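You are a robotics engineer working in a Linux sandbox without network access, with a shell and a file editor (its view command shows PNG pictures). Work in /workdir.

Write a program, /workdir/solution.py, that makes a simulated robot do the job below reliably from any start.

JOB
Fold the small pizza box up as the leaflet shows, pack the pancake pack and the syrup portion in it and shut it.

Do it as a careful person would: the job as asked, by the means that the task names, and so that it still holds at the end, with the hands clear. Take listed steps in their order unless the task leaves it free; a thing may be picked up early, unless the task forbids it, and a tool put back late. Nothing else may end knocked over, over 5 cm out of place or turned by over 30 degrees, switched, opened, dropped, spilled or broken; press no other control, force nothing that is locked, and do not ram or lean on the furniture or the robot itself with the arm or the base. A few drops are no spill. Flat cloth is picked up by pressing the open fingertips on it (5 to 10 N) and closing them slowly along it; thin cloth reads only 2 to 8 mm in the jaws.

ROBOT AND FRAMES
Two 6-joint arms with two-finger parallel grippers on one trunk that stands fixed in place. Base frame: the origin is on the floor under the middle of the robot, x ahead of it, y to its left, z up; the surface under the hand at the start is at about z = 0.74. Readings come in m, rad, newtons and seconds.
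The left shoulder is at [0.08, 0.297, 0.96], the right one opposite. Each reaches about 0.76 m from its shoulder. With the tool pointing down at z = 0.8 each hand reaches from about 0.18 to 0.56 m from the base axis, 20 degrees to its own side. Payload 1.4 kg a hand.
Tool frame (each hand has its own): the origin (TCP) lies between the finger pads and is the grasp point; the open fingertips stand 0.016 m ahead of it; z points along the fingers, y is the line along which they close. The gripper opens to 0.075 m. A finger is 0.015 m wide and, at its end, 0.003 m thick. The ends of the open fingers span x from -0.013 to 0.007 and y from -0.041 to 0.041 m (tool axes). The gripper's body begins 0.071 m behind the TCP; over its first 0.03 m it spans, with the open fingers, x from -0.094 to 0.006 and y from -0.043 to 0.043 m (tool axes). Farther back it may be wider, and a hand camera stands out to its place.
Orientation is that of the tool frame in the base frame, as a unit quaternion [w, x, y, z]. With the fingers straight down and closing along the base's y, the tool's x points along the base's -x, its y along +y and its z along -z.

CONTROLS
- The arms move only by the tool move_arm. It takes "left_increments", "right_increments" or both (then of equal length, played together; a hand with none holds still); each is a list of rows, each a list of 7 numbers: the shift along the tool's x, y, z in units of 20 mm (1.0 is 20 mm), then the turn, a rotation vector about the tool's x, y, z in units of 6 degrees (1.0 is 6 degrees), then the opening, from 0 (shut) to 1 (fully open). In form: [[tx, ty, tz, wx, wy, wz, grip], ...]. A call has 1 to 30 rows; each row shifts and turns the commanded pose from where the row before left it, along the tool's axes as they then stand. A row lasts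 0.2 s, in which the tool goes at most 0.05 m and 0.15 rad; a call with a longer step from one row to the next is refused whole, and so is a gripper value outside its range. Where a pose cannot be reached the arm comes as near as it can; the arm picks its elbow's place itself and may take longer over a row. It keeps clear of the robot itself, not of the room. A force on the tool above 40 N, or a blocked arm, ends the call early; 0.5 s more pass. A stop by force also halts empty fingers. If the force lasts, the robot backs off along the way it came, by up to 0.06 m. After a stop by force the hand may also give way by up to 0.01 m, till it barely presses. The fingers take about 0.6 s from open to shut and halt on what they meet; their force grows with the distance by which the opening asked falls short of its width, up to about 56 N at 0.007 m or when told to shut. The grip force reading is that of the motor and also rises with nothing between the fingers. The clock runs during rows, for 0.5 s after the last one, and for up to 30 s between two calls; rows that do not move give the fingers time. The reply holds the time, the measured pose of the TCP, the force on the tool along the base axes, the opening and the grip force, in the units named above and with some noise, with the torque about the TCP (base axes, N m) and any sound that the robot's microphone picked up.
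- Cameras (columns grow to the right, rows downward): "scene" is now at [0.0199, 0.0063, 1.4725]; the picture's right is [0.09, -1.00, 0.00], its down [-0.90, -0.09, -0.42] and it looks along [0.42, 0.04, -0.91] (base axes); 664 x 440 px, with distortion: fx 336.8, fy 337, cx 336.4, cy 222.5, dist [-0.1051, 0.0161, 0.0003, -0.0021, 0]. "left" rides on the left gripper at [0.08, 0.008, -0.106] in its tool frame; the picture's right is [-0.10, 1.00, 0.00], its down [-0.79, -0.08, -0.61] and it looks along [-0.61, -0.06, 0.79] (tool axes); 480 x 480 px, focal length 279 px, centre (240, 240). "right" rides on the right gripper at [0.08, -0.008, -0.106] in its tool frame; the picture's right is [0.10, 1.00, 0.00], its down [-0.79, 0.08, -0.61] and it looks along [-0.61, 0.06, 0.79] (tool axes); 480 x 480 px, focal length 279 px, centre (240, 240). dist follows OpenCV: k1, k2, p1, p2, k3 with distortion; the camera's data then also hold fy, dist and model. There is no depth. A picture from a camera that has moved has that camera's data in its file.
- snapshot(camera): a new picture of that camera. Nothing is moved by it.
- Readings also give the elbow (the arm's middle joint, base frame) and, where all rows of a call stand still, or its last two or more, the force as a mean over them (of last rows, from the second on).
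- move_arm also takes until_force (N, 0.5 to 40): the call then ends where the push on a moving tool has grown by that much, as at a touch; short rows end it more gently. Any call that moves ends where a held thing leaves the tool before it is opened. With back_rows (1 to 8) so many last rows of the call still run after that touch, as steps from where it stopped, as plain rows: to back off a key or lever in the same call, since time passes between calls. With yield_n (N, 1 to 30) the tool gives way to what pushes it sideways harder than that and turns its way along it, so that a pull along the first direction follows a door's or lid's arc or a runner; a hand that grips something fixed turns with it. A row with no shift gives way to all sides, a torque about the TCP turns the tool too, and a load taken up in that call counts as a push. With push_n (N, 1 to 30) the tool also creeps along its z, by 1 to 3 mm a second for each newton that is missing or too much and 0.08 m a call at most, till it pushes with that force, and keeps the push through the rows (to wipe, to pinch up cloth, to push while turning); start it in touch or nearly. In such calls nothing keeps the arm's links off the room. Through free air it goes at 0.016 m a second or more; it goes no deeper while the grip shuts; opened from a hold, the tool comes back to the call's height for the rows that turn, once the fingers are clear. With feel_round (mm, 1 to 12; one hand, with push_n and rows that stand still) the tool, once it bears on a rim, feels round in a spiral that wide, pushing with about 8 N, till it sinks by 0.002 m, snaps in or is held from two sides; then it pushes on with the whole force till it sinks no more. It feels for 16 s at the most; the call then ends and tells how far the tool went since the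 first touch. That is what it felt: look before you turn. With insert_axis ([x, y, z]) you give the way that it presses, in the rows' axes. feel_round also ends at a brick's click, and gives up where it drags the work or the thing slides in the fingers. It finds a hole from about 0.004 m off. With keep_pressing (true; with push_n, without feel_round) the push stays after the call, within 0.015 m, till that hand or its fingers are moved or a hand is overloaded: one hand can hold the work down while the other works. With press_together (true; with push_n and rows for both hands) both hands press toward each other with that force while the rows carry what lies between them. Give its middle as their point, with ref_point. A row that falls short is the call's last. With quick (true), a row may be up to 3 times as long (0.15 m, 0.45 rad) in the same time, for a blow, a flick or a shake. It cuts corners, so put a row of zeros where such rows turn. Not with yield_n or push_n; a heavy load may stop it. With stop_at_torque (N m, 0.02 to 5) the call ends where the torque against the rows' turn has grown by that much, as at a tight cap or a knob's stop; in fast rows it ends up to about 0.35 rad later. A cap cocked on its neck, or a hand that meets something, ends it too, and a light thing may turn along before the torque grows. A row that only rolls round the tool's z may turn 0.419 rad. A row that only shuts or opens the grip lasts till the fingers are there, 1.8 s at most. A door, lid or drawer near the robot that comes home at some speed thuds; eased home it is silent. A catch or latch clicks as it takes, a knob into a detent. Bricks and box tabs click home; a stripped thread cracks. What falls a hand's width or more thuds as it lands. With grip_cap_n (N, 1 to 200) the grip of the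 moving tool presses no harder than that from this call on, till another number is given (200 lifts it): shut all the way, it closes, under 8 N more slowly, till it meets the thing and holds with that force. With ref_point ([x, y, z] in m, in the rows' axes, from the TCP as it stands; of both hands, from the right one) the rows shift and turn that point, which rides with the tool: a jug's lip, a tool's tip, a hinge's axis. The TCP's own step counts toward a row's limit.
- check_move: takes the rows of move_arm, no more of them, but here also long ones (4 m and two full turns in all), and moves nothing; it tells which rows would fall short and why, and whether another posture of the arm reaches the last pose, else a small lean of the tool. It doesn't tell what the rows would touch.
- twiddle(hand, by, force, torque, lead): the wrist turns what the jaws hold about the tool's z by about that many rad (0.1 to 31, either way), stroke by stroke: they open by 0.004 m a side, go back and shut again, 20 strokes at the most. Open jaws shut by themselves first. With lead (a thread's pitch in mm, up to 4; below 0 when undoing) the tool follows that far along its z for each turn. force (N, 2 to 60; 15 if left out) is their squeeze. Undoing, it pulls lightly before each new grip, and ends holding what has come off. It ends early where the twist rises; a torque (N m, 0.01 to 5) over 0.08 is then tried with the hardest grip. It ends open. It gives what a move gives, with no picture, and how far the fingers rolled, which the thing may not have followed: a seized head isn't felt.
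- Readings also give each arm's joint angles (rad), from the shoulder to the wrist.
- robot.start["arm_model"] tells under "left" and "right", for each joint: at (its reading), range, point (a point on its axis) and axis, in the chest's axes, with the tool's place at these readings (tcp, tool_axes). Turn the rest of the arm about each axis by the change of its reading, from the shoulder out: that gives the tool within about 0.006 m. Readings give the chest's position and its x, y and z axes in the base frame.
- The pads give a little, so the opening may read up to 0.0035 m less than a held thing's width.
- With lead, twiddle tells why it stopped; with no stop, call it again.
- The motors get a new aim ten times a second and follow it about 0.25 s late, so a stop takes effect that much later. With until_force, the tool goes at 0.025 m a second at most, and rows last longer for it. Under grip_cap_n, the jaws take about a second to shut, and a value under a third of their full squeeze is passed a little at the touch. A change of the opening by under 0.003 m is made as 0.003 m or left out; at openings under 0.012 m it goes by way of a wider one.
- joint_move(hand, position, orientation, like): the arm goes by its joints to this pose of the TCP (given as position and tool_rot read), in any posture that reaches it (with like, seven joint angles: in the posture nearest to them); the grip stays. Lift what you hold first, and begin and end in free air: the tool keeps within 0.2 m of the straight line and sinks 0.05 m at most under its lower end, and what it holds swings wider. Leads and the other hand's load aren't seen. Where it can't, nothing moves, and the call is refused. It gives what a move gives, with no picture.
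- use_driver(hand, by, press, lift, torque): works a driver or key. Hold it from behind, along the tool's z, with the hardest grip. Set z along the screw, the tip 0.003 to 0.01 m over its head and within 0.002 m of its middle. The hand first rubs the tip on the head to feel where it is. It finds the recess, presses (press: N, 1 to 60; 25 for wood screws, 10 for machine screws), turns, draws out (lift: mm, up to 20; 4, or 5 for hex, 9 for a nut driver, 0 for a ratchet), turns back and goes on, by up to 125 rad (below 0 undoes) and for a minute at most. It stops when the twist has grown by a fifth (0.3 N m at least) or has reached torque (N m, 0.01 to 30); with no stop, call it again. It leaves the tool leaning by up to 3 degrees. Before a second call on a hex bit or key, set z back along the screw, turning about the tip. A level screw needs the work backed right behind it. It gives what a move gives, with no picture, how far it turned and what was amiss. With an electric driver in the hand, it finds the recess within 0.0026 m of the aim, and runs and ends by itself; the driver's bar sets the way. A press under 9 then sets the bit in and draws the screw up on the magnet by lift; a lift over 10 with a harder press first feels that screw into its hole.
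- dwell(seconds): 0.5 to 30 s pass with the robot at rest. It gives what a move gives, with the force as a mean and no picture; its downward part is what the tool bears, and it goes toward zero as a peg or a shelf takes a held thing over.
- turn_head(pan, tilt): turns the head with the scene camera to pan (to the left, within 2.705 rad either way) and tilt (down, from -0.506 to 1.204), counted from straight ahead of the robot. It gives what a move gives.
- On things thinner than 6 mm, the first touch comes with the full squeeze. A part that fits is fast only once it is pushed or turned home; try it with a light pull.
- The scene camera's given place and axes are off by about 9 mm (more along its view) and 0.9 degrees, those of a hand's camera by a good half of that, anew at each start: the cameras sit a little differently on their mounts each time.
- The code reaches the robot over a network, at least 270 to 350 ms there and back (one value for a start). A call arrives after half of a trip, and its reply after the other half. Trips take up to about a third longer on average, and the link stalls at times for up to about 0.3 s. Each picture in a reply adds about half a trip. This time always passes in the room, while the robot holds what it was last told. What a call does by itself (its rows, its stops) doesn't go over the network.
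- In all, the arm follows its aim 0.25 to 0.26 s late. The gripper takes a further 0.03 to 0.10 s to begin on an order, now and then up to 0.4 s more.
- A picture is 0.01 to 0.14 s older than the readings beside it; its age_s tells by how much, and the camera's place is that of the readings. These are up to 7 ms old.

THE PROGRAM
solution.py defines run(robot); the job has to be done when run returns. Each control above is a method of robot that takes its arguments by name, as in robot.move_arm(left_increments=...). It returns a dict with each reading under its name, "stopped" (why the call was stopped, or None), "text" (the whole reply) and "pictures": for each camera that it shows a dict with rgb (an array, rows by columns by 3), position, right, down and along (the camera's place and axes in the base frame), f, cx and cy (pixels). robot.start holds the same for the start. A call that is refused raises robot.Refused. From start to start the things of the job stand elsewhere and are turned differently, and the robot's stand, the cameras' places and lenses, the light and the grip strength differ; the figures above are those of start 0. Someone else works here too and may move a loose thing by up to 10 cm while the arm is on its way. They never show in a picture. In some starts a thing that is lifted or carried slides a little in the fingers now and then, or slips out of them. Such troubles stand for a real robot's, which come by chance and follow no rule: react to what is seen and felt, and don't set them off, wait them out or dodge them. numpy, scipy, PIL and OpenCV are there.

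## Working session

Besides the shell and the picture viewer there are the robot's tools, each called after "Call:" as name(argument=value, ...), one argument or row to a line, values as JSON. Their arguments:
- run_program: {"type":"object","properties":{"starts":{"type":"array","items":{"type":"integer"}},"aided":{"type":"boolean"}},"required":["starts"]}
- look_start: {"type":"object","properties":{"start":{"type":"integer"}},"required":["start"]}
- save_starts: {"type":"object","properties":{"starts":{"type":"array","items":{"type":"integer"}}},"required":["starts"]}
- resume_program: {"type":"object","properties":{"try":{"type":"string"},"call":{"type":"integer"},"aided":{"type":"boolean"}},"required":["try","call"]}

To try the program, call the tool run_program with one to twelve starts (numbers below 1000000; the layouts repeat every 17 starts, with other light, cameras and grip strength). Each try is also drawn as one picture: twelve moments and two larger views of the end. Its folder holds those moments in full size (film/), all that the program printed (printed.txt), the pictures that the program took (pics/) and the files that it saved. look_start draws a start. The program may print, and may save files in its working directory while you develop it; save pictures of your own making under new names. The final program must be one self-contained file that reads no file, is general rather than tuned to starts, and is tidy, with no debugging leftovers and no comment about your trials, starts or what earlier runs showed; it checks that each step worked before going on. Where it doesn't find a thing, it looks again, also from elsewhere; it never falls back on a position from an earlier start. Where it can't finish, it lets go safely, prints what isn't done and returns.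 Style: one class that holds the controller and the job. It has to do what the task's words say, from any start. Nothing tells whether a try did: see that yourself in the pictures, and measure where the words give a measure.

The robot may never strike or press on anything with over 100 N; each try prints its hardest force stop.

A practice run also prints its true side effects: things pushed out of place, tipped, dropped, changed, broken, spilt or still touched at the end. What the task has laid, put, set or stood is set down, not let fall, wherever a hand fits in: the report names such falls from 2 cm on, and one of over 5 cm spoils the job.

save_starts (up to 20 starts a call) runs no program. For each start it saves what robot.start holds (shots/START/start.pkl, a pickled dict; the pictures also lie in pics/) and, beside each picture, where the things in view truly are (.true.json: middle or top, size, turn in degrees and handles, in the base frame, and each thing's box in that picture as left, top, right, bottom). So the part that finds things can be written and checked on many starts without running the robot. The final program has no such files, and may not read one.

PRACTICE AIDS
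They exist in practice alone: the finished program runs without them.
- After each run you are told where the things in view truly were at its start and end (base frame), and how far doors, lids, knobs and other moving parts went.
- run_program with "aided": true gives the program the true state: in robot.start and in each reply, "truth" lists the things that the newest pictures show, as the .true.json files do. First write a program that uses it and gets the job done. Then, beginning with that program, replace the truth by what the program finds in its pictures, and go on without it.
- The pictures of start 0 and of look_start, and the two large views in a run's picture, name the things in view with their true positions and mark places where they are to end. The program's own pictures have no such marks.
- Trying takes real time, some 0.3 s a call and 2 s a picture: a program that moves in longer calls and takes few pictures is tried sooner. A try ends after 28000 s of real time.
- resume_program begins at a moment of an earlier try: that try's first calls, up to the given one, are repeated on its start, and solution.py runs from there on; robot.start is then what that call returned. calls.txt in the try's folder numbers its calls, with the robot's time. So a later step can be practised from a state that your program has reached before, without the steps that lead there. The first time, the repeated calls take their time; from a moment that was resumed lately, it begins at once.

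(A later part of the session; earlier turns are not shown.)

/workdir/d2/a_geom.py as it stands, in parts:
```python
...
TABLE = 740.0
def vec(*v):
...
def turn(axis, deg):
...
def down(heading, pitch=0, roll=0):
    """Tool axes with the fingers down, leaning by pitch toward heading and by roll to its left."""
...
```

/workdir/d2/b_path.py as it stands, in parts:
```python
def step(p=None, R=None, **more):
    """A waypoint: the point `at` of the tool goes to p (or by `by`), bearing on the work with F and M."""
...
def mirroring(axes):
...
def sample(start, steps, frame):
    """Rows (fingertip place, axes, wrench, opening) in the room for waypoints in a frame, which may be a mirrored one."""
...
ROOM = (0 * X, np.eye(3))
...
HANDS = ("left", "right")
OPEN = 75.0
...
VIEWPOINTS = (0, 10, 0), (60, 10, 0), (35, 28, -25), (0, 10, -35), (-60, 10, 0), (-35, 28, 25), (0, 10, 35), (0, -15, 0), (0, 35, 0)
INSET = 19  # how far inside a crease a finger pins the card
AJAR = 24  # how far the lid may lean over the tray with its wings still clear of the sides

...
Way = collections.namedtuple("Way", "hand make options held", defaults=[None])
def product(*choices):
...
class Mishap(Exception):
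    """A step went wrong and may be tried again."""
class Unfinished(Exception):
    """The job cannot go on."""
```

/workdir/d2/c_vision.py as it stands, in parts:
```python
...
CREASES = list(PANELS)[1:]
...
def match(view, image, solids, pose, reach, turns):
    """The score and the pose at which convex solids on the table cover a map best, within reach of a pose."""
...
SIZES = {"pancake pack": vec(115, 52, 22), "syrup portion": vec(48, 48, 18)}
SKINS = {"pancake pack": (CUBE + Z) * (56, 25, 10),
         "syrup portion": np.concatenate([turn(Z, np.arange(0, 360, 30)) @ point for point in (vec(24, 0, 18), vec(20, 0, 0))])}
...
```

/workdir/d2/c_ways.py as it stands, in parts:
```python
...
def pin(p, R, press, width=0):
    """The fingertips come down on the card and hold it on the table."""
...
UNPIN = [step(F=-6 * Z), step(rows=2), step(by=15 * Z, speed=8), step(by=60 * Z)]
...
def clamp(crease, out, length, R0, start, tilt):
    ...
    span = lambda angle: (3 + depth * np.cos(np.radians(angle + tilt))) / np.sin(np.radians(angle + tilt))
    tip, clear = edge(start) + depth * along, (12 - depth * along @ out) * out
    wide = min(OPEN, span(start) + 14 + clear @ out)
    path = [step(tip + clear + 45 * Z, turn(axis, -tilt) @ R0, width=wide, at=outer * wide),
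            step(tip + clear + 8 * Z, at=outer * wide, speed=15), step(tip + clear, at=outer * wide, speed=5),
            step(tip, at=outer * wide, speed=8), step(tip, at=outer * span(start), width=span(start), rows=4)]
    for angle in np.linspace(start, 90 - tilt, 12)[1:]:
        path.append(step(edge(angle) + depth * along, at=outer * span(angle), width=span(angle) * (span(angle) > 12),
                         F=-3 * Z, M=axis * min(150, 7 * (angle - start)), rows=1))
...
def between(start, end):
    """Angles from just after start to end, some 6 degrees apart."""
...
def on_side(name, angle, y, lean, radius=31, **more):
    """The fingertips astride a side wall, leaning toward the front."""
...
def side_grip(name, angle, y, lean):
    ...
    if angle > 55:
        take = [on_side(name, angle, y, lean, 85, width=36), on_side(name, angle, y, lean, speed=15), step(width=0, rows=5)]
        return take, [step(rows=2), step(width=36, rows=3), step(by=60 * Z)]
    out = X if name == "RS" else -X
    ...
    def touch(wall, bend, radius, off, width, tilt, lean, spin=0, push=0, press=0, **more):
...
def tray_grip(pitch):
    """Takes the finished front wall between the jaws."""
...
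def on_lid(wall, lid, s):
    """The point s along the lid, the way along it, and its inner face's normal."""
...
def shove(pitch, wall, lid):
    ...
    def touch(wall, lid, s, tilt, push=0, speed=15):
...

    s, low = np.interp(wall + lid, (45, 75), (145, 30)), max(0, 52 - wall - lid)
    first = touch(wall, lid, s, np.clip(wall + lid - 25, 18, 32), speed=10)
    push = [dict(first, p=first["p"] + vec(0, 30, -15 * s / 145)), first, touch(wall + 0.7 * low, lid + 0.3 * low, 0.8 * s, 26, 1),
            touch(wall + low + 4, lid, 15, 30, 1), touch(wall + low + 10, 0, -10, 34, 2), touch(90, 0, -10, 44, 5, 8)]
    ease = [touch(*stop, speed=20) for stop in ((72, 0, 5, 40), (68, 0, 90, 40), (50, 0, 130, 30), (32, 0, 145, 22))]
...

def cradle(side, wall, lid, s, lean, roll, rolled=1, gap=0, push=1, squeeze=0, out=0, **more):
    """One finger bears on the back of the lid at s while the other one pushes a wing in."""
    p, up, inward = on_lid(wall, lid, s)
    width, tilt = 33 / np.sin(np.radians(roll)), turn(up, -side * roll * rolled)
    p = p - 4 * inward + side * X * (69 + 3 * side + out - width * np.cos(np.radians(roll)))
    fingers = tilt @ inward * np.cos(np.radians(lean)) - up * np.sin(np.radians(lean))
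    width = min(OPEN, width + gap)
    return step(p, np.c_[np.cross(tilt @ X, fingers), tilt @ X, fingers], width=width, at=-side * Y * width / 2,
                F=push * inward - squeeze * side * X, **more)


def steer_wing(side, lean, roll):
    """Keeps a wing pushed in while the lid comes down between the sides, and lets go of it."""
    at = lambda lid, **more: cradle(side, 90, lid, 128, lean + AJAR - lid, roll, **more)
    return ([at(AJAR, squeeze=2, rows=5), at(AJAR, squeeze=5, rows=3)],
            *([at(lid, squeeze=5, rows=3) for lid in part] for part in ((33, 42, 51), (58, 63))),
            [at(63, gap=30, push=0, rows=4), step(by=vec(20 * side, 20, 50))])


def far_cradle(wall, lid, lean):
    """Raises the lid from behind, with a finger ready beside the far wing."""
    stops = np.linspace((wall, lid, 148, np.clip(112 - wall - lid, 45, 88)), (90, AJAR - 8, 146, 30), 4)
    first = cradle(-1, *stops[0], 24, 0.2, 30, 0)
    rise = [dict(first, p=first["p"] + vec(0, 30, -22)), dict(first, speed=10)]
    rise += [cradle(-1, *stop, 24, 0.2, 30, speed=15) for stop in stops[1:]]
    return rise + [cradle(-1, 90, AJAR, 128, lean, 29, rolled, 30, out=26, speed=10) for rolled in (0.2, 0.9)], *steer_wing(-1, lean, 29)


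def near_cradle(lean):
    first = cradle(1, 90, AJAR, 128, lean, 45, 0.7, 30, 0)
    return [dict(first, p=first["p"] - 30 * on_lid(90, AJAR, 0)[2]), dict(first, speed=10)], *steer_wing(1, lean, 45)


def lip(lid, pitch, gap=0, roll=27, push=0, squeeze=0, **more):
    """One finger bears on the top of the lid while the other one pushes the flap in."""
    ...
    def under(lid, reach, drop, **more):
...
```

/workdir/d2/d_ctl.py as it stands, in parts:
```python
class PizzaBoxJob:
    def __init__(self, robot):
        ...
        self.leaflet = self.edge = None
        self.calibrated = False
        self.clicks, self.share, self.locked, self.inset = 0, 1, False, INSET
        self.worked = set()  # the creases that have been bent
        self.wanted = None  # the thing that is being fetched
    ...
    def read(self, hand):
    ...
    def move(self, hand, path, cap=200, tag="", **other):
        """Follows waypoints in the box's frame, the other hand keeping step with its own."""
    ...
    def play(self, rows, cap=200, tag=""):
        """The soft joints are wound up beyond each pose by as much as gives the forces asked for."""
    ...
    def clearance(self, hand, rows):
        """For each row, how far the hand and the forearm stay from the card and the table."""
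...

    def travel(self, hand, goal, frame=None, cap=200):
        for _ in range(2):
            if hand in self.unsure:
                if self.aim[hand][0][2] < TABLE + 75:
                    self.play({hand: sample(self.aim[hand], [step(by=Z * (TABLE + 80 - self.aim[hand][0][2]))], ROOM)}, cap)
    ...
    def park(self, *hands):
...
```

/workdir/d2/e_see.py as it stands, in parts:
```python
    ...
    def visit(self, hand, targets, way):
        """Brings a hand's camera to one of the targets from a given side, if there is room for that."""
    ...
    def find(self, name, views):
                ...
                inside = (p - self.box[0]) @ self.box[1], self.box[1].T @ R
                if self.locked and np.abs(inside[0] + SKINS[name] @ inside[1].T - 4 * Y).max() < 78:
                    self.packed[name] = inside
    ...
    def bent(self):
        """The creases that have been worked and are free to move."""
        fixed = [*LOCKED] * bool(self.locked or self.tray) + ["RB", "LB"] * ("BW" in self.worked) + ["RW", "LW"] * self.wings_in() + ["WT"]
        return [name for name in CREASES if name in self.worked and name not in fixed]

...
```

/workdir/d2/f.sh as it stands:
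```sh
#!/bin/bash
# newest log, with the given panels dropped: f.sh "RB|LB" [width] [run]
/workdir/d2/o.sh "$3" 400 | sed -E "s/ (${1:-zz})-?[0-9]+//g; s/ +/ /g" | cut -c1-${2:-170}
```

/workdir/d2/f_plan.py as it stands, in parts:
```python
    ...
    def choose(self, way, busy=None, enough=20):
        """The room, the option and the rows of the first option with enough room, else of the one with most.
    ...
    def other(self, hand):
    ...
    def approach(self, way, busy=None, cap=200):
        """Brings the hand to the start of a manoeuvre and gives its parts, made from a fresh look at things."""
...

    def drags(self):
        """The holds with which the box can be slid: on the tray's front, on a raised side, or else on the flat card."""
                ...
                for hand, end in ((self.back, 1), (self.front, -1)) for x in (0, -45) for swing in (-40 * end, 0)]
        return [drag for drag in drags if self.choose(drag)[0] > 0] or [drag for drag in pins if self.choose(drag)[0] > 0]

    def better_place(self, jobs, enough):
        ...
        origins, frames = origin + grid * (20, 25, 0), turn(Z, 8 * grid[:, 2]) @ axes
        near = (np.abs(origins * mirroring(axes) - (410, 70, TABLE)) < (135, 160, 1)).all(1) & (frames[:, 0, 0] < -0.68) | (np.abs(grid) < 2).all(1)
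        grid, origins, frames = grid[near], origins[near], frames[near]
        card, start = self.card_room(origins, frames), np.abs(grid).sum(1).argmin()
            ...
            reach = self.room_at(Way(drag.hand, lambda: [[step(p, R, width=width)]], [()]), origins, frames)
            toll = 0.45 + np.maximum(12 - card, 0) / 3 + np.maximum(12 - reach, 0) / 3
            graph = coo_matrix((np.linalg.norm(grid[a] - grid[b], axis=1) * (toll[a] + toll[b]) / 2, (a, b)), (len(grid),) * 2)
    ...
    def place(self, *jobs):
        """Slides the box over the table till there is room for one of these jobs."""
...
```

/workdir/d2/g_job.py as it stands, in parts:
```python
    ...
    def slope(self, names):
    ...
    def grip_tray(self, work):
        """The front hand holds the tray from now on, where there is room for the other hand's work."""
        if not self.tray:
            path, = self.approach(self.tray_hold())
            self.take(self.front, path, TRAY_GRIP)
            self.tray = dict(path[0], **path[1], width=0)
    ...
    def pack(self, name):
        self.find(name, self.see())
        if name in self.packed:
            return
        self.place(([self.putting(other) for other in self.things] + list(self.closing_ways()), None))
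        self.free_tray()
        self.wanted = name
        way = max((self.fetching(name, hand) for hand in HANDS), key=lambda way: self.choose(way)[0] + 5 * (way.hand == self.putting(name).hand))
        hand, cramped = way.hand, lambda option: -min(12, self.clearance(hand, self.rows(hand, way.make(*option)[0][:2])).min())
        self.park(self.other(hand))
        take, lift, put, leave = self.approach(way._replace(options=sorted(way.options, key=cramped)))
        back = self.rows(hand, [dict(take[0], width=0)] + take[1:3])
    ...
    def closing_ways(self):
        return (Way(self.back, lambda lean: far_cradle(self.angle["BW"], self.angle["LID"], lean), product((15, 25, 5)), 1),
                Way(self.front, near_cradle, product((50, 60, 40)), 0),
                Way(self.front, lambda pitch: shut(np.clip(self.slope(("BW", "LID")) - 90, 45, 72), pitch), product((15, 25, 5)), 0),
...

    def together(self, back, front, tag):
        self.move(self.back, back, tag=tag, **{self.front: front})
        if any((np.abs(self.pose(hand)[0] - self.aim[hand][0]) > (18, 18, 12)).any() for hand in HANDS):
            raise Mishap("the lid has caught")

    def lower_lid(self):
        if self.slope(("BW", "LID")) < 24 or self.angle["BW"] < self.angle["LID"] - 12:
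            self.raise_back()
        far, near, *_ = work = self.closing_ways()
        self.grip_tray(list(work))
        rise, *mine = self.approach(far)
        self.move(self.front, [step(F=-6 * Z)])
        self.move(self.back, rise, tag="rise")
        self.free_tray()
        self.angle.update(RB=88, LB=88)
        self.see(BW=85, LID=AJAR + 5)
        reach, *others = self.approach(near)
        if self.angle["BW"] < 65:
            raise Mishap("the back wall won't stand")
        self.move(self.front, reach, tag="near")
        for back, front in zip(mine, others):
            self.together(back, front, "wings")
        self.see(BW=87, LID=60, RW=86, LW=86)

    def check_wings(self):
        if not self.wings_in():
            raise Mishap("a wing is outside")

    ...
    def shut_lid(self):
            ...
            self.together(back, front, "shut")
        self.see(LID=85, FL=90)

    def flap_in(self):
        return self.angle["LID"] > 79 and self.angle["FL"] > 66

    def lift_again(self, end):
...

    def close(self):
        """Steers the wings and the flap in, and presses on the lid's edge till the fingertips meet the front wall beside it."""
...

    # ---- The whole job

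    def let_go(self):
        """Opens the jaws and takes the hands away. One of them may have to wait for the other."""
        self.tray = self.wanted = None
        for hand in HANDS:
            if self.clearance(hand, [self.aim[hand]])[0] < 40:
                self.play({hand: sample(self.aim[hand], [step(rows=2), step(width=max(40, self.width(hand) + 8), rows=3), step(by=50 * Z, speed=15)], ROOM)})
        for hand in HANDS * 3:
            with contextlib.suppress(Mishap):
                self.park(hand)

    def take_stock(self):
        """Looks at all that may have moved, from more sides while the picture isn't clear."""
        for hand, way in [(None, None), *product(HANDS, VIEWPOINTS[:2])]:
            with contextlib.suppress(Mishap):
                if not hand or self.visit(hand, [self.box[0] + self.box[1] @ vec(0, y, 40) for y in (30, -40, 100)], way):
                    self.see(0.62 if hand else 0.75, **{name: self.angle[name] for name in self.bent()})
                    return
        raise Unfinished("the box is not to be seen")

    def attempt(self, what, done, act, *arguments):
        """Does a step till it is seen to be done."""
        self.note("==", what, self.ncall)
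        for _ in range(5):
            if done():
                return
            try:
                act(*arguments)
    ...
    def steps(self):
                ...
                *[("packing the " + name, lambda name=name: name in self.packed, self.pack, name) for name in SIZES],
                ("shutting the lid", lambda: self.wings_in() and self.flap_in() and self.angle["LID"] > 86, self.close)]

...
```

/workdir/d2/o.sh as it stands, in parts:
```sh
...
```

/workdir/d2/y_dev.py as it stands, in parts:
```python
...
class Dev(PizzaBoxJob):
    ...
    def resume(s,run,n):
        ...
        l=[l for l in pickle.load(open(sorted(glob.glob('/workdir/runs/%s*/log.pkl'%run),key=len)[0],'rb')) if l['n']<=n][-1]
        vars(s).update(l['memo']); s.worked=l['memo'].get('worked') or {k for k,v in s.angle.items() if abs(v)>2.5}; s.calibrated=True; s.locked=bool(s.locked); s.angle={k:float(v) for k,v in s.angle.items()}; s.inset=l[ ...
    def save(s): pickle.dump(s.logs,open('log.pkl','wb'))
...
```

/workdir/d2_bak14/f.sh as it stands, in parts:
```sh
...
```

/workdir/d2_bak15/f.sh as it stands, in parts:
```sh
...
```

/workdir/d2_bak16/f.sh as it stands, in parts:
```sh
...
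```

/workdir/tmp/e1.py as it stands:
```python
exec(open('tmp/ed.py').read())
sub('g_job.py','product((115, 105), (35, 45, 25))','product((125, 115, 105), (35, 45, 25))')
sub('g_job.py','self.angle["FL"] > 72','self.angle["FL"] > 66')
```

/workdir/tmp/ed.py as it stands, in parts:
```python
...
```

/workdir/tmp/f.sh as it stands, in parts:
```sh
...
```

View /workdir/tmp/a.png

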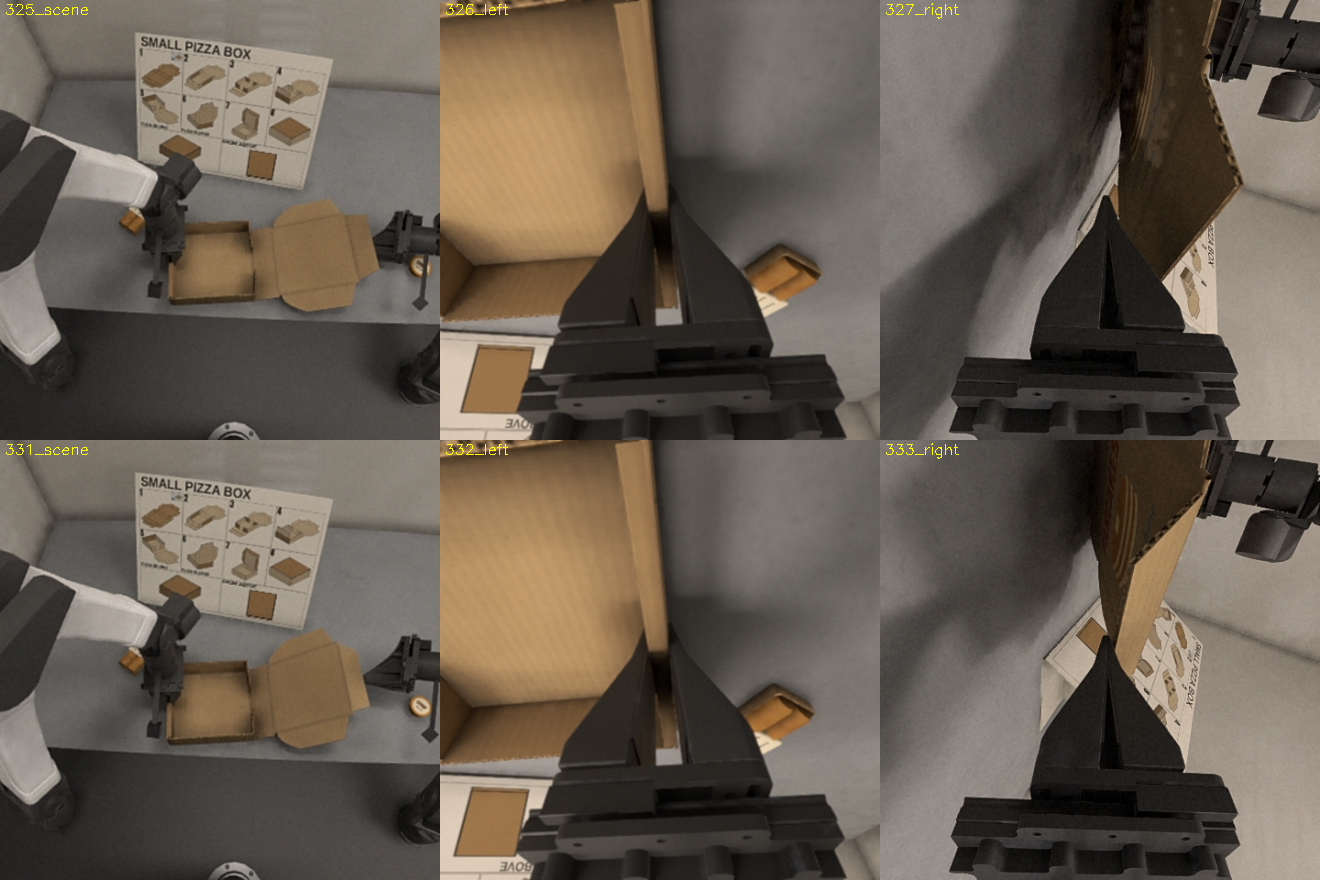

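```bash
cd /workdir; cat > tmp/pr.py <<'E'
import re,sys,glob
for d in sorted(glob.glob('/workdir/runs/%s_start*'%sys.argv[1])):
    L=open(d+'/out.txt').read().splitlines(); o=[]
    for i,l in enumerate(L):
        if l.startswith('plant'):
            m=re.match(r'plant\[(\d+)\] (\w)\[(.*?)\] e\[(.*?)\] F\[(.*?)\] ?(w\S+)?(?: r\[(.*?)\])? \| box\[(.*?)\] y(\S+)',l)
            p=[int(v) for v in m[3].split()]; n='IW' if p[1]<-120 else 'FL' if p[1]>250 else 'RS' if p[0]>0 else 'LS'
            s=next(x for x in L[i+1:] if 'see[' in x); b=re.search(r'box\[(.*?)\]',s)[1]
            a=[re.search(k+r'(-?\d+)',s.split('sh')[0]) for k in (n,'RS' if n=='LS' else 'LS')]
            dd=[int(x)-int(y) for x,y in zip(b.split(),m[8].split())]
            o.append('%s%s e[%s] F%s %s%s d%d>%s'%(m[2],n,m[4],m[5].split()[2],m[6],' r[%s]'%m[7] if m[7] else '',(dd[0]**2+dd[1]**2)**.5,a[0][1] if a[0] else 0))
    print(d[-7:],[l for l in L if l.startswith('gauge')][0][5:],' | '.join(o[:4]+o[-2:] if len(o)>6 else o))
E
python3 tmp/pr.py 122
```

```text
_start0  [-1 -3 0] chi2 0.5 18 lRS e[4 -1 1] F-21 w66/12 d5>16 | lRS e[4 -1 1] F-20 w65/11 d10>24 | lLS e[1 -3 -2] F-18 w65/12 d7>15 | lIW e[2 -4 1] F-20 w64/9 d7>18
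_start1  [12 1 0] chi2 1.0 19 lLS e[-3 -2 0] F-21 w65/12 d10>19 | lRS e[-1 -2 -2] F-21 w65/14 d6>20 | lRS e[0 -4 -2] F-20 w61/10 d6>33 | lIW e[-2 -4 2] F-25 w67/16 d19>4 | lIW e[-1 -4 2] F-21 w67/10 d12>17 | rFL e[1 4 1] F-21 w57/14 d9>20
start10  [-7 0 0] chi2 0.6 18 rRS e[2 4 -3] F-19 w62/15 d5>19 | rLS e[-2 1 -4] F-18 w65/11 d4>0 | rLS e[-2 2 -3] F-19 w64/13 d6>20 | lIW e[4 -1 -4] F-17 w67/11 d9>16 | rFL e[2 4 -1] F-20 w58/10 d5>18
start11  [-2 5 0] chi2 0.5 18 lLS e[1 4 -4] F-18 w66/15 d11>13 | lLS e[1 4 -4] F-19 w65/10 d8>24 | lRS e[4 3 -3] F-19 w60/12 d7>18 | lRS e[3 4 -2] F-18 w61/9 d3>27 | rIW e[3 -1 -2] F-18 w65/11 d5>17 | lFL e[2 5 0] F-19 w57/12 d5>20
_start2  [2 -2 0] chi2 0.4 17 lRS e[3 -4 1] F-24 w68/10 d7>18 | lRS e[5 -3 1] F-20 w64/11 d10>26 | lLS e[1 -2 -2] F-20 w67/10 d5>18 | lIW e[2 0 0] F-21 w67/9 d9>17 | rFL e[0 4 2] F-24 w62/14 d9>23
_start4  [-2 2 0] chi2 0.4 18 rRS e[5 4 -1] F-19 w66/14 d5>16 | rRS e[5 6 -1] F-20 w64/13 d7>26 | rLS e[2 3 -4] F-20 w66/14 d6>20 | lIW e[2 -3 0] F-21 w64/12 d5>17 | rFL e[5 2 0] F-17 w61/14 d15>20
_start6  [-10 4 0] chi2 0.6 17 rRS e[5 4 -3] F-19 w66/13 d2>20 | rLS e[1 2 -4] F-19 w65/14 d4>20 | lIW e[3 1 -3] F-17 w68/13 d3>16 | rFL e[3 3 0] F-21 w60/13 d7>13 | rFL e[3 3 -1] F-20 w59/13 d9>25
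_start7  [-5 4 0] chi2 0.5 18 lRS e[5 -3 -1] F-18 w63/10 d4>11 | lRS e[5 -2 -1] F-19 w62/10 d7>22 | lLS e[1 -3 -4] F-18 w67/10 d7>12 | lLS e[1 -3 -3] F-17 w66/11 d9>21 | lIW e[4 2 -6] F-18 w68/11 d6>15 | rFL e[3 5 1] F-20 w59/10 d10>22
_start8  [-4 -2 0] chi2 0.5 18 rRS e[6 5 0] F-23 w66/12 d5>16 | rRS e[6 5 -1] F-22 w65/10 d8>25 | rLS e[1 1 -3] F-19 w67/11 d8>19 | lIW e[2 -3 1] F-22 w64/11 d5>17 | rFL e[1 3 0] F-20 w61/12 d9>17 | rFL e[0 3 0] F-21 w60/13 d10>25
_start9  [4 -7 0] chi2 0.7 18 rRS e[1 3 -1] F-20 w67/12 d7>18 | rLS e[-1 1 -2] F-18 w66/13 d6>18 | lIW e[1 1 -3] F-19 w66/14 d34>0 | lIW e[2 2 -3] F-19 w68/13 d24>0 | lIW e[2 1 -3] F-19 w65/13 d6>17 | rFL e[2 4 2] F-24 w61/15 d10>22
```

```bash
cd /workdir; cat > tmp/t1.py <<'E'
exec(open('/workdir/tmp/dg.py').read())
import glob
for d in sorted(glob.glob('/workdir/runs/122_*')):
  L=pickle.load(open(d+'/log.pkl','rb'))
  for l in L:
    if 'tag' in l:
        r=l['r']; ks=[k for k in r if 'reach' in k]
        if ks or (r['stopped'] and 'held thing' not in r['stopped'] and 'force on' not in r['stopped']):
            print(d[-7:],l['n'],l['tag'],[(k,r[k]) for k in ks],r['stopped'],[ (h,np.round(np.array(r[h+'_position'])*1000),np.degrees(r[h+'_joint angles']).round()) for h in HANDS] if l['tag']!='travel' else '')
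E
OMP_NUM_THREADS=1 python3 tmp/t1.py | cut -c1-700; tmp/f.sh 122_start6 170 | grep -B6 -A3 "way is blocked" | head -14;  tmp/f.sh 122_start11 170 | grep -B6 -A3 "not in the jaws"
```

```text
_start2 438 travel [('right hand out of reach, approached as far as the arm can', 'row 2 (row 2: the arm would meet the other arm; short by 0.034 m and 0.105 rad)')] None 
_start6 163 travel [('right hand out of reach, approached as far as the arm can', 'row 3 (row 3: the arm would meet the other arm; short by 0.008 m and 0.052 rad)')] None 
_start6 463 travel [('right hand out of reach, approached as far as the arm can', 'row 2 (row 2: the arm would meet the other arm; short by 0.026 m and 0.122 rad)')] None 
_start7 376 slide [('left hand out of reach, approached as far as the arm can', "row 3 (row 3: the arm would meet the robot's body; short by 0.005 m and 0.052 rad)")] None [('left', array([338., -34., 788.]), array([ 55.,  36.,   0., 105.,  22., 115.,  70.])), ('right', array([ 277., -426.,  977.]), array([-30.,   0.,   0., 104.,  70.,  90.,  -2.]))]
_start7 598 travel [('right hand out of reach, approached as far as the arm can', 'row 2 (row 2: the arm would meet the other arm; short by 0.021 m and 0.07 rad)')] None 
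_start9 438 travel [('right hand out of reach, approached as far as the arm can', 'row 2 (row 2: the arm would meet the other arm; short by 0.018 m and 0.052 rad)')] None 
_start9 474 travel [('right hand out of reach, approached as far as the arm can', "row 3 (row 3: the arm can't take that pose from this posture; short by 0.012 m and 0.035 rad)")] None 
   see[146] box[479 46] y136 RS69 LS72 RF68 LF68 sh0.85 
hold[151] l[3 -173 0] e[3 -3 -3] F[2 0 -10] | box[479 46] y136 RS69 LS72 RF68 LF68  
  # route 7 17
take[156] r[89 120 26] e[0 -1 2] F[0 0 -1] w2/50 | box[479 46] y136 RS72 LS72 RF68 LF68  
twist[158] r[54 94 37] e[1 1 2] F[0 -3 -1] w2/50 | box[479 45] y136 RS72 LS72 RF68 LF68 RB76  
   see[162] box[479 45] y136 RS72 LS72 RF68 LF68 RB63 sh0.98 
  # MISHAP the way is blocked
   see[170] box[476 52] y137 RS72 LS71 RF68 LF68 RB63 sh0.94 
  # place 6 -> 19 cost 1 [-2 -1  0]
drag[174] r[91 11 29] e[0 1 -2] F[-1 1 -1] w2/50 | box[476 53] y138 RS72 LS71 RF68 LF68 RB63  
--
  # route 3 12
  tight {'arms': 3}
  tight {'arms': -15}
  tight {'l reach': 2, 'l joints': 0}
  tight {'l reach': -10, 'l joints': -9}
drag[91] l[-95 6 38] e[-4 -4 7] F[2 3 -3] w2/53 | box[367 -4] y14 LS72 RS18  
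slide[92] l[-92 5 37] e[0 -5 6] F[0 1 -5] w2/54 | box[381 -8] y21 LS71 RS18  
   see[95] box[381 -8] y21 LS71 RS18 sh0.96 
take[99] l[101 -49 21] e[6 13 -16] F[0 0 1] r[-3 2 0] | box[405 15] y28 LS71 RS17  
  # MISHAP the card is not in the jaws
   see[102] box[405 15] y28 LS71 RS17 sh1.00 ERR  MOVED32
plant[106] l[100 4 -1] e[3 4 -2] F[-7 1 -18] w61/9 | box[402 14] y27 LS71 RS17  
roll[108] l[101 1 44] e[1 1 -2] F[-1 0 1] w75/0 | box[405 16] y28 LS71 RS27  
```

```bash
cd /workdir; cp -r d2 d2_bak17; cat > tmp/e.py <<'E'
exec(open('tmp/ed.py').read())
# clamp: keep the fingertip's corner off the table
sub('c_ways.py','''    tip, clear = edge(start) + depth * along, (12 - depth * along @ out) * out
''','''    under = lambda angle: np.maximum(edge(angle) + depth * along, (-999, -999, 4.5))
    tip, clear = under(start), (12 - depth * along @ out) * out
''')
sub('c_ways.py','step(tip, at=outer * wide, speed=8), step','step(tip, at=outer * wide, speed=6), step')
sub('c_ways.py','path.append(step(edge(angle) + depth * along, at','path.append(step(under(angle), at')
# side grip more upright
sub('c_ways.py','''        take = [on_side(name, angle, y, lean, 85, width=36), on_side(name, angle, y, lean, speed=15), step(width=0, rows=5)]
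        return take, [step(rows=2), step(width=36, rows=3), step(by=60 * Z)]''','''        angle = max(angle, 76)
        take = [on_side(name, angle, y, lean, 85, width=50), on_side(name, angle, y, lean, speed=15), step(width=0, rows=6)]
        return take, [step(rows=2), step(width=44, rows=3), step(by=60 * Z)]''')
# shove
sub('c_ways.py','max(0, 52 - wall - lid)','max(0, 58 - wall - lid)')
sub('c_ways.py','''touch(wall + 0.7 * low, lid + 0.3 * low, 0.8 * s, 26, 1),
            touch(wall + low + 4, lid, 15, 30, 1), touch(wall + low + 10, 0, -10, 34, 2)''','''touch(wall + 0.8 * low, lid + 0.2 * low, s, 22, 1),
            touch(wall + low + 2, lid, 15, 30, 1), touch(wall + low + 8, 0, -10, 34, 2)''')
between('c_ways.py','def cradle(','def lip(','''def cradle(side, wall, lid, s, lean, roll, rolled=1, gap=0, push=1, squeeze=0, out=0, **more):
    """One finger stands behind the lid at s while the other one pushes a wing in. It is the far hand that bears on the lid."""
    p, up, inward = on_lid(wall, lid, s)
    width, tilt = 36 / np.sin(np.radians(roll)), turn(up, -side * roll * rolled)
    p = p - (7.5 + 3.5 * side) * inward + side * X * (69 + 3 * side + out - width * np.cos(np.radians(roll)))
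    fingers = tilt @ inward * np.cos(np.radians(lean)) - up * np.sin(np.radians(lean))
    width = min(OPEN, width + gap)
    return step(p, np.c_[np.cross(tilt @ X, fingers), tilt @ X, fingers], width=width, at=-side * Y * width / 2,
                F=push * inward - squeeze * side * X, **more)


def steer_wing(side, dip, roll):
    """Keeps a wing pushed in while the lid comes down between the sides, and lets go of it."""
    at = lambda lid, **more: cradle(side, 90, lid, 128, dip - lid, roll, **more)
    return ([at(AJAR, push=0, squeeze=2, rows=5), at(AJAR, push=0, squeeze=5, rows=3)],
            *([at(lid, push=push, squeeze=5, rows=3) for lid in part] for push, part in ((1, (26, 34, 42, 51)), (2, (58, 64, 67)))),
            [at(67, gap=30, push=0, rows=4), step(by=vec(20 * side, 20, 50))])


def far_cradle(wall, lid, dip):
    """Raises the lid from behind, a little too far so as to tame its spring, with a finger ready beside the far wing."""
    stops = [*np.linspace((wall, lid, 148, np.clip(112 - wall - lid, 45, 88)), (90, 16, 146, 30), 4), (90, 31, 140, 20)]
    first = cradle(-1, *stops[0], 24, 0.2, 30, 0, out=14)
    rise = [dict(first, p=first["p"] + vec(0, 30, -22)), dict(first, speed=10)]
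    rise += [cradle(-1, *stop, 24, 0.2, 30, out=14, speed=15) for stop in stops[1:]]
    return rise + [cradle(-1, 90, AJAR, 128, dip - AJAR, 29, rolled, 30, out=26, speed=10) for rolled in (0.2, 0.9)], *steer_wing(-1, dip, 29)


def near_cradle(dip):
    first = cradle(1, 90, AJAR, 128, dip - AJAR, 45, 0.7, 30, 0)
    return [dict(first, p=first["p"] - 30 * on_lid(90, AJAR, 0)[2]), dict(first, speed=10)], *steer_wing(1, dip, 45)


''')
sub('b_path.py' if 'AJAR = 24' in open('d2/b_path.py').read() else 'c_card.py','AJAR = 24  # how far the lid may lean over the tray with its wings still clear of the sides','AJAR = 18  # how far the lid may lean over the tray before its spring would slide the box')
sub('g_job.py','''lambda lean: far_cradle(self.angle["BW"], self.angle["LID"], lean), product((15, 25, 5)), 1)''','''lambda dip: far_cradle(self.angle["BW"], self.angle["LID"], dip), product((39, 49, 29)), 1)''')
sub('g_job.py','near_cradle, product((50, 60, 40))','near_cradle, product((74, 84, 64))')
sub('g_job.py','''        if not self.tray:
            path, = self.approach(self.tray_hold())''','''        if not self.tray:
            self.park(self.back)
            path, = self.approach(self.tray_hold())''')
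sub('g_job.py','''        self.find(name, self.see())
        if name in self.packed:
            return
        self.place(([self.putting(other) for other in self.things] + list(self.closing_ways()), None))
        self.free_tray()
''','''        self.place(([self.putting(other) for other in self.things] + list(self.closing_ways()), None))
        self.park(*HANDS)
        self.find(name, self.see())
        if name in self.packed:
            return
''')
sub('g_job.py','''        self.park(self.other(hand))
        take, lift, put, leave''','''        self.park(self.other(hand))
        take, lift, put, leave''')
between('g_job.py','    def lower_lid(','    def check_wings(','''    def lower_lid(self):
        if self.slope(("BW", "LID")) < 22 or self.angle["BW"] < self.angle["LID"] - 12:
            self.raise_back()
        far, near, *_ = work = self.closing_ways()
        self.grip_tray(list(work))
        rise = self.approach(far)[0]
        self.jolted = True
        self.move(self.front, [step(F=-6 * Z)])
        self.move(self.back, rise, tag="rise")
        self.free_tray()
        self.angle.update(RB=88, LB=88)
        self.see(BW=85, LID=AJAR + 5)
        reach, *others = self.approach(near)
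        room, option, _ = self.choose(far)
        if self.angle["BW"] < 60 or room < -12:
            raise Mishap("the back wall won't stand")
        self.move(self.front, reach, tag="near")
        for i, (back, front) in enumerate(zip(far.make(*option)[1:], others)):
            self.together(back, front, "wings", i)
        self.see(BW=87, LID=60, RW=86, LW=86)

''')
sub('g_job.py','''    def together(self, back, front, tag):
        self.move(self.back, back, tag=tag, **{self.front: front})
        if any(''','''    def together(self, back, front, tag, check=True):
        self.move(self.back, back, tag=tag, **{self.front: front})
        if check and any(''')
sub('g_job.py','''        self.see(LID=85, FL=90)

    def flap_in(self):
        return self.angle["LID"] > 79 and self.angle["FL"] > 66
''','''        self.angle.update(BW=89)
        self.see(LID=85, FL=90)

    def flap_in(self):
        return self.slope(("BW", "LID")) > 165 and self.angle["FL"] > 66
''')
between('g_job.py','    def close(','    # ---- The whole job','''    def repack(self):
        """Packs again what has slid to where the flap or a wing would land on it."""
        self.park(*HANDS)
        for name in SIZES:
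            self.find(name, self.see())
            if name in self.things:
                self.pack(name)

    def close(self):
        """Steers the wings and the flap in, and presses on the lid's edge till the fingertips meet the front wall beside it."""
        if not self.wings_in():
            if self.angle["BW"] > 70 and self.angle["LID"] > 42:
                self.lift_again(20)
            if self.jolted:
                self.repack()
            self.lower_lid()
        elif not self.flap_in() and self.slope(("BW", "LID")) > 160:
            self.lift_again(60)
        self.check_wings()
        if not self.flap_in():
            self.shut_lid()
        if not self.flap_in():
            raise Mishap("the flap is outside")
        self.park(self.back)
        way = Way(self.front, lambda pitch: [pin(vec(0, -78, 56), down(-90, pitch), 11)], product((0, -8, 8)))
        self.move(self.front, self.approach(way)[0], tag="press")
        if self.tip(self.front)[2] > 59:
            raise Mishap("the lid won't go home")
        self.move(self.front, [step(F=-20 * Z)], tag="press")
        self.move(self.front, UNPIN)
        self.park(self.front)
        self.see(LID=89)
        self.shut = self.flap_in() and self.slope(("BW", "LID")) > 173

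''')
sub('g_job.py','''lambda: self.wings_in() and self.flap_in() and self.angle["LID"] > 86, self.close''','lambda: self.shut, self.close')
sub('d_ctl.py','''        self.calibrated = False
        self.clicks, self.share, self.locked, self.inset = 0, 1, False, INSET
''','''        self.calibrated = self.locked = self.jolted = self.shut = False
        self.clicks, self.share, self.inset = 0, 1, INSET
''')
sub('e_see.py','''["RW", "LW"] * self.wings_in() + ["WT"]
        return [name for name in CREASES if name in self.worked and name not in fixed]''','''["RW", "LW"] * self.wings_in()
        return [name for name in CREASES if name in self.worked and name not in fixed + ["BW"] * self.flap_in() + ["WT"]]''')
sub('e_see.py','np.abs(inside[0] + SKINS[name] @ inside[1].T - 4 * Y).max() < 78','(np.abs(inside[0] + SKINS[name] @ inside[1].T - 8 * Y) < (73, 77, 50)).all()')
between('g_job.py','    def let_go(','    def attempt(','''    def let_go(self):
        """Opens the jaws and takes the hands away. One of them may have to wait for the other."""
        self.tray = self.wanted = None
        near = [hand for hand in HANDS if self.clearance(hand, [self.aim[hand]])[0] < 40]
        for hand in near:
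            self.play({hand: sample(self.aim[hand], [step(rows=2), step(width=max(40, self.width(hand) + 8), rows=3), step(by=50 * Z, speed=15)], ROOM)})
        if near and self.calibrated:
            with contextlib.suppress(Mishap):
                self.review(0.85)
        for hand in HANDS * 3:
            with contextlib.suppress(Mishap):
                self.park(hand)

    def review(self, least):
        self.see(least, **{name: self.angle[name] for name in self.bent()})

    def take_stock(self):
        """Looks at all that may have moved, from more sides while the picture isn't clear."""
        for hand, way in [(None, None), *product(HANDS, VIEWPOINTS[:2])]:
            with contextlib.suppress(Mishap):
                if not hand or self.visit(hand, [self.box[0] + self.box[1] @ vec(0, y, 40) for y in (30, -40, 100)], way):
                    self.review(0.62 if hand else 0.75)
                    return
        raise Unfinished("the box is not to be seen")

''')
sub('d_ctl.py','''    def travel(self, hand, goal, frame=None, cap=200):
''','''    def travel(self, hand, goal, frame=None, cap=200):
        if hand == self.front:
            self.free_tray()
''')
# planner
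sub('f_plan.py' if 'def drags' in open('d2/f_plan.py').read() else 'd_ctl.py','''        return [drag for drag in drags if self.choose(drag)[0] > 0] or [drag for drag in pins if self.choose(drag)[0] > 0]''','''        roomy = lambda ways, least: [way for way in ways if self.choose(way)[0] > least]
        return roomy(drags, 2) or roomy(drags, -5) or roomy(pins, -5)''')
sub('f_plan.py','''        near = (np.abs(origins * mirroring(axes) - (410, 70, TABLE)) < (135, 160, 1)).all(1) & (frames[:, 0, 0] < -0.68) | (np.abs(grid) < 2).all(1)
''','''        aside = lambda p: np.abs(p * mirroring(axes) - (410, 70, TABLE))
        near = (aside(origins) < np.maximum((135, 160, 1), aside(origin) + 1)).all(1) & (frames[:, 0, 0] < max(-0.68, axes[0, 0] + 0.01)) | (np.abs(grid) < 2).all(1)
''')
sub('f_plan.py','np.maximum(12 - reach, 0) / 3','np.maximum(14 - reach, 0) / 3')
sub('y_dev.py',"s.locked=bool(s.locked);","s.locked=bool(s.locked); s.shut=False;")
E
python3 tmp/e.py; cat d2/x.sh d2/b.sh tmp/pp.sh; grep -n "def play" -A3 d2/d_ctl.py | head; grep -n "FL=10\|FL\"\] < 18" d2/g_job.py
```

```text
#!/bin/bash
# x.sh eN run call from : build an experiment that resumes there
cd /workdir; cat d2/[a-y]_*.py d2/$1.py > solution.py; echo "RES=('$2',$3); FROM=${4:-0}; PRE=dict($5)" >> solution.py; python3 -c "import ast;ast.parse(open('solution.py').read())"
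#!/bin/bash
cd /workdir; cat d2/[a-y]_*.py d2/$1.py > solution.py; python3 -c "import ast;ast.parse(open('solution.py').read())"
cd /workdir; python3 tmp/p1.py $1 11 15 2 0 1 10 13 16 > tmp/o1 2>&1 & 
python3 tmp/p1.py $1 3 4 5 6 7 8 9; wait; cat tmp/o1
107:    def play(self, rows, cap=200, tag=""):
108-        """The soft joints are wound up beyond each pose by as much as gives the forces asked for."""
109-        self.audit(rows)
110-        n, goals = max(map(len, rows.values())), {}
224:        if self.angle["FL"] < 18:
240:        self.see(BW=26, LID=5, FL=10)
```

```bash
cd /workdir; cat > tmp/t1.py <<'E'
exec(open('/workdir/tmp/dg.py').read())
for run,n in (('122_start2',432),('122_start9',432),('122_start4',394),('122_start11',900),('122_start9',485),('122_start10',481)):
    j=load(run,n)
    if n==900: j.angle.update(BW=28,LID=-2,RW=65,LW=65,FL=55)
    j.tray=dict(tray_grip(15)[0],**tray_grip(15)[1],width=0)
    job=(list(j.closing_ways()),j.tray_hold()); print(run,where(j),why(j,*job)); tryplace(j,job)
for run,n in (('122_start0',201),('122_start8',197)):
    j=load(run,n); print(run,where(j),why(j,*j.rolling())); tryplace(j,j.rolling())
j=load('122_start1',306); print(why(j,[j.shoving()],j.tray_hold()))
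E
OMP_NUM_THREADS=1 python3 tmp/t1.py
```

```text
122_start2 (385,142,169)  | r 10 (29,) {'table': 10} | l 23 (84,) {} | l 60 (15,) {} | r 57 (36,) {} | l 43 (None,) {} card 42
   (385,142,169)  | r 10 (29,) {'table': 10} | l 23 (84,) {} | l 60 (15,) {} | r 57 (36,) {} | l 43 (None,) {} card 42
122_start9 (440,123,165)  | r 10 (29,) {'table': 10} | l 47 (74,) {} | l 58 (15,) {} | r 57 (36,) {} | l 42 (None,) {} card 33
   (440,123,165)  | r 10 (29,) {'table': 10} | l 47 (74,) {} | l 58 (15,) {} | r 57 (36,) {} | l 42 (None,) {} card 33
122_start4 (397,37,158)  | r 7 (39,) {'table': 7} | l 42 (74,) {} | l 45 (15,) {} | r 57 (36,) {} | l 41 (None,) {} card 38
   (397,37,158)  | r 7 (39,) {'table': 7} | l 42 (74,) {} | l 45 (15,) {} | r 57 (36,) {} | l 41 (None,) {} card 38
122_start11 (380,164,174)  | l 10 (29,) {'table': 10} | r 17 (64,) {} | r 63 (15,) {} | l 57 (36,) {} | r 42 (None,) {} card 80
   (380,164,174)  | l 10 (29,) {'table': 10} | r 17 (64,) {} | r 63 (15,) {} | l 57 (36,) {} | r 42 (None,) {} card 80
122_start9 (391,301,180)  | r -320 (29,) {'reach': -320, 'strai': -8} | l 25 (84,) {} | l 90 (15,) {} | r 57 (36,) {} | l 37 (None,) {} card -1
   # place -320 -> 20 cost 6 [ 3 -6 -3]
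   (451,151,156)  | r 37 (29,) {} | l 54 (74,) {} | l 81 (15,) {} | r 57 (36,) {} | l 37 (None,) {} card 36
122_start10 (334,333,218)  | r -827 (29,) {'reach': -827, 'joint': -87} | l -25 (84,) {'joint': -25, 'plate': -4} | l 21 (15,) {} | r -254 (36,) {'reach': -254} | l 13 (None,) {'plate': 13} card -27
   # place -827 -> 20 cost 18 [ 3 -6 -7]
   (394,183,162)  | r 45 (29,) {} | l 33 (84,) {} | l 93 (15,) {} | r 57 (36,) {} | l 38 (None,) {} card 46
122_start0 (373,-28,181)  | l -78 (5,) {'joint': -78, 'plate': 2, 'force': -68} | r 30 (25,) {} card 17
   # place -78 -> 20 cost 2 [ 1  2 -3]
   (393,21,157)  | l 35 (5,) {} | r 45 (25,) {} card 28
122_start8 (368,-9,187)  | l -87 (5,) {'joint': -87, 'plate': -13, 'force': -78} | r 35 (32,) {} card 29
   # place -87 -> 20 cost 2 [ 2  1 -3]
   (408,15,163)  | l 31 (5,) {} | r 45 (25,) {} card 57
 | r 32 (12,) {} | l 37 (None,) {} card 48
```

```bash
cd /workdir; python3 - <<'E'
exec(open('tmp/ed.py').read())
sub('c_ways.py','first["p"] + vec(0, 30, -22)','first["p"] + vec(0, 30, -13)')
E
OMP_NUM_THREADS=1 python3 tmp/t1.py | head -8; d2/x.sh e2 122_start2 432 13
```

```text
122_start2 (385,142,169)  | r 19 (29,) {} | l 23 (84,) {} | l 60 (15,) {} | r 57 (36,) {} | l 43 (None,) {} card 42
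   (385,142,169)  | r 19 (29,) {} | l 23 (84,) {} | l 60 (15,) {} | r 57 (36,) {} | l 43 (None,) {} card 42
122_start9 (440,123,165)  | r 19 (29,) {} | l 47 (74,) {} | l 58 (15,) {} | r 57 (36,) {} | l 42 (None,) {} card 33
   (440,123,165)  | r 19 (29,) {} | l 47 (74,) {} | l 58 (15,) {} | r 57 (36,) {} | l 42 (None,) {} card 33
122_start4 (397,37,158)  | r 16 (39,) {} | l 42 (74,) {} | l 45 (15,) {} | r 57 (36,) {} | l 41 (None,) {} card 38
   (397,37,158)  | r 16 (39,) {} | l 42 (74,) {} | l 45 (15,) {} | r 57 (36,) {} | l 41 (None,) {} card 38
122_start11 (380,164,174)  | l 19 (29,) {} | r 17 (64,) {} | r 63 (15,) {} | l 57 (36,) {} | r 42 (None,) {} card 80
   (380,164,174)  | l 19 (29,) {} | r 17 (64,) {} | r 63 (15,) {} | l 57 (36,) {} | r 42 (None,) {} card 80
```

Call:
resume_program(
  try="122_start2",
  call=432,
  aided=true,
)

```text
start 2: the program ran to its end; ended at 1291 s after 59 calls; force stops 0; side effects: none; picture: runs/123_start2/film.png
truly, at the start (base frame, m): small pizza box middle [0.497, 0.111, 0.741], turned -168.0 degrees; pancake pack middle [0.481, 0.466, 0.751], turned -114.0 degrees; small pizza box inside top [0.497, 0.109, 0.743], turned -168.0 degrees; syrup portion middle [0.405, -0.284, 0.749], turned -136.0 degrees; small pizza box right front ear middle [0.369, 0.199, 0.741], turned to -0.0 degrees (shut 90.0, open 0.0); small pizza box wall top middle [0.468, 0.249, 0.741], turned to -0.0 degrees (shut 90.0, open 0.0); small pizza box inner wall middle [0.462, 0.277, 0.741], turned to -0.0 degrees (shut 90.0, open 0.0); small pizza box front wall middle [0.474, 0.221, 0.741], turned to -0.0 degrees (shut 90.0, open 0.0); small pizza box right side middle [0.392, 0.089, 0.741], turned to -0.0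 degrees (shut 90.0, open 0.0); small pizza box left front ear middle [0.579, 0.243, 0.741], turned to -0.0 degrees (shut 90.0, open 0.0); small pizza box right back ear middle [0.415, -0.02, 0.741], turned to 0.0 degrees (shut 90.0, open 0.0); small pizza box left side middle [0.602, 0.132, 0.741], turned to -0.0 degrees (shut 90.0, open 0.0); small pizza box back wall middle [0.519, 0.001, 0.741], turned to -0.0 degrees (shut 90.0, open 0.0); small pizza box lid flap middle [0.562, -0.204, 0.741], turned to 0.0 degrees (shut 90.0, open 0.0); small pizza box right lid wing middle [0.447, -0.127, 0.741], turned to 0.0 degrees (shut 90.0, open 0.0); small pizza box left back ear middle [0.624, 0.023, 0.741], turned to 0.0 degrees (shut 90.0, open 0.0)
truly, at the end (base frame, m): small pizza box middle [0.374, 0.161, 0.741], turned 165.0 degrees; small pizza box right front ear middle [0.345, 0.255, 0.767], turned to 89.6 degrees (shut 90.0, open 0.0); small pizza box wall top middle [0.396, 0.242, 0.793], turned to 88.5 degrees (shut 90.0, open 0.0); small pizza box front wall middle [0.397, 0.245, 0.767], turned to 89.5 degrees (shut 90.0, open 0.0); small pizza box lid flap middle [0.394, 0.234, 0.772], turned to 87.0 degrees (shut 90.0, open 0.0); small pizza box inner wall middle [0.395, 0.238, 0.767], turned to 91.9 degrees (shut 90.0, open 0.0); small pizza box right lid wing middle [0.298, 0.179, 0.773], turned to 87.8 degrees (shut 90.0, open 0.0); small pizza box right side middle [0.295, 0.183, 0.767], turned to 89.2 degrees (shut 90.0, open 0.0); small pizza box lid middle [0.372, 0.155, 0.793], turned to 91.6 degrees (shut 90.0, open 0.0); small pizza box left side middle [0.453, 0.139, 0.767], turned to 89.4 degrees (shut 90.0, open 0.0)
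truly, parts that move: small pizza box right front ear turns from 90 (shut) to 0 (open) degrees: -0 at the start, -3 to 95.9 on the way, 89.6 at the end; small pizza box wall top turns from 90 (shut) to 0 (open) degrees: -0 at the start, -0.2 to 91.1 on the way, 88.5 at the end; small pizza box inner wall turns from 90 (shut) to 0 (open) degrees: -0 at the start, -0 to 110.3 on the way, 91.9 at the end; small pizza box front wall turns from 90 (shut) to 0 (open) degrees: -0 at the start, -0.8 to 90.5 on the way, 89.5 at the end; small pizza box right side turns from 90 (shut) to 0 (open) degrees: -0 at the start, -0 to 137.5 on the way, 89.2 at the end; small pizza box left front ear turns from 90 (shut) to 0 (open) degrees: -0 at the start, -4.4 to 113.2 on the way, 89.6 at the end; small pizza box right back ear turns from 90 (shut) to 0 (open) degrees: 0 at the start, -3.1 to 142.3 on the way, 89.6 at the end; small pizza box left side turns from 90 (shut) to 0 (open) degrees: -0 at the start, -0 to 138.2 on the way, 89.4 at the end
```

```bash
cd /workdir; tmp/f.sh 123_start2 170
```

```text
   see[436] box[382 143] y168 BW28 LID-2 RW64 LW64 FL63 sh0.97 ERR RW+8
  # == shutting the lid 436
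   see[439] box[382 143] y168 BW28 LID-2 RW64 LW64 FL63 sh0.94 ERR RW+7 LW-5
take[440] l[1 -81 29] e[1 2 -1] F[1 0 0] w9/28 | box[382 143] y169 BW28 LID-2 RW64 LW64 FL63  
  # choose 4
   see[445] box[382 143] y169 BW28 LID-2 RW64 LW64 FL63 sh0.93 ERR RW+7
rise[448] r[-62 33 171] e[-1 -2 0] F[0 0 -1] w75/1 | box[382 143] y169 BW89 LID19 RW64 LW64 FL63  
   see[452] box[382 143] y169 BW89 LID19 RW64 LW64 FL63 sh0.99 
near[457] l[67 41 170] e[-1 3 -2] F[1 -2 0] w75/0 | box[382 143] y169 BW90 LID19 RW64 LW64 FL63  
wings[458] r[-36 36 168] e[-3 2 -2] F[2 -1 1] w75/0 l[51 42 172] e[-3 1 0] F[-5 -1 -1] w51/2 | box[385 144] y168 BW90 LID20 RW112 LW110 FL63  
wings[459] r[-33 -23 124] e[0 -1 1] F[0 -3 0] w75/0 l[50 -21 130] e[-4 -4 2] F[-2 1 -2] w51/2 | box[384 150] y167 BW90 LID49 RW111 LW111 FL63  
wings[460] r[-28 -38 86] e[6 -1 -3] F[5 2 0] w75/1 l[53 -40 95] e[-1 -6 -1] F[-3 0 0] w51/1 | box[382 150] y166 BW90 LID66 RW105 LW114 FL63  
wings[461] r[-53 -16 133] e[1 0 -6] F[0 0 1] w75/0 l[86 -16 136] e[4 1 -2] F[0 1 1] w75/0 | box[372 151] y165 BW89 LID62 RW87 LW88 FL63  
   see[464] box[372 151] y165 BW89 LID62 RW87 LW88 FL63 sh0.98 
stop[469] r[-2 96 29] e[-2 1 1] F[0 0 0] w75/0 | box[372 151] y165 BW89 LID62 RW87 LW88 FL63  
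lip[474] l[0 -58 124] e[0 2 2] F[0 0 0] w75/0 | box[372 151] y165 BW89 LID62 RW87 LW88 FL63  
shut[475] r[-2 85 34] e[-2 -8 6] F[0 -5 0] w75/0 l[1 -38 61] e[1 8 3] F[-1 3 -2] w60/2 | box[374 157] y165 BW90 LID79 RW88 LW88 FL121  
shut[476] r[-2 92 30] e[-2 -1 2] F[0 0 0] w75/0 l[1 -46 62] e[1 10 2] F[-2 1 -5] w75/0 r[3 0 0] | box[374 161] y165 BW89 LID86 RW88 LW88 FL95  
shut[477] r[-3 132 86] e[-3 -1 -2] F[0 0 -1] w75/0 l[1 -53 108] e[1 3 -3] F[1 -1 0] w75/0 | box[374 161] y165 BW88 LID86 RW88 LW88 FL92  
   see[480] box[374 161] y165 BW88 LID86 RW88 LW88 FL92 sh0.96 
press[485] l[1 -79 53] e[1 -1 -3] F[-1 0 -9] | box[374 161] y165 BW88 LID91 RW88 LW88 FL88  
press[486] l[1 -78 52] e[1 0 -4] F[0 -1 -18] | box[374 161] y165 BW88 LID92 RW88 LW88 FL87  
   see[490] box[374 161] y165 BW88 LID92 RW88 LW88 FL87 sh0.98 
END robot 1286 s, real 97 s, cpu 17 s, calls 490
```

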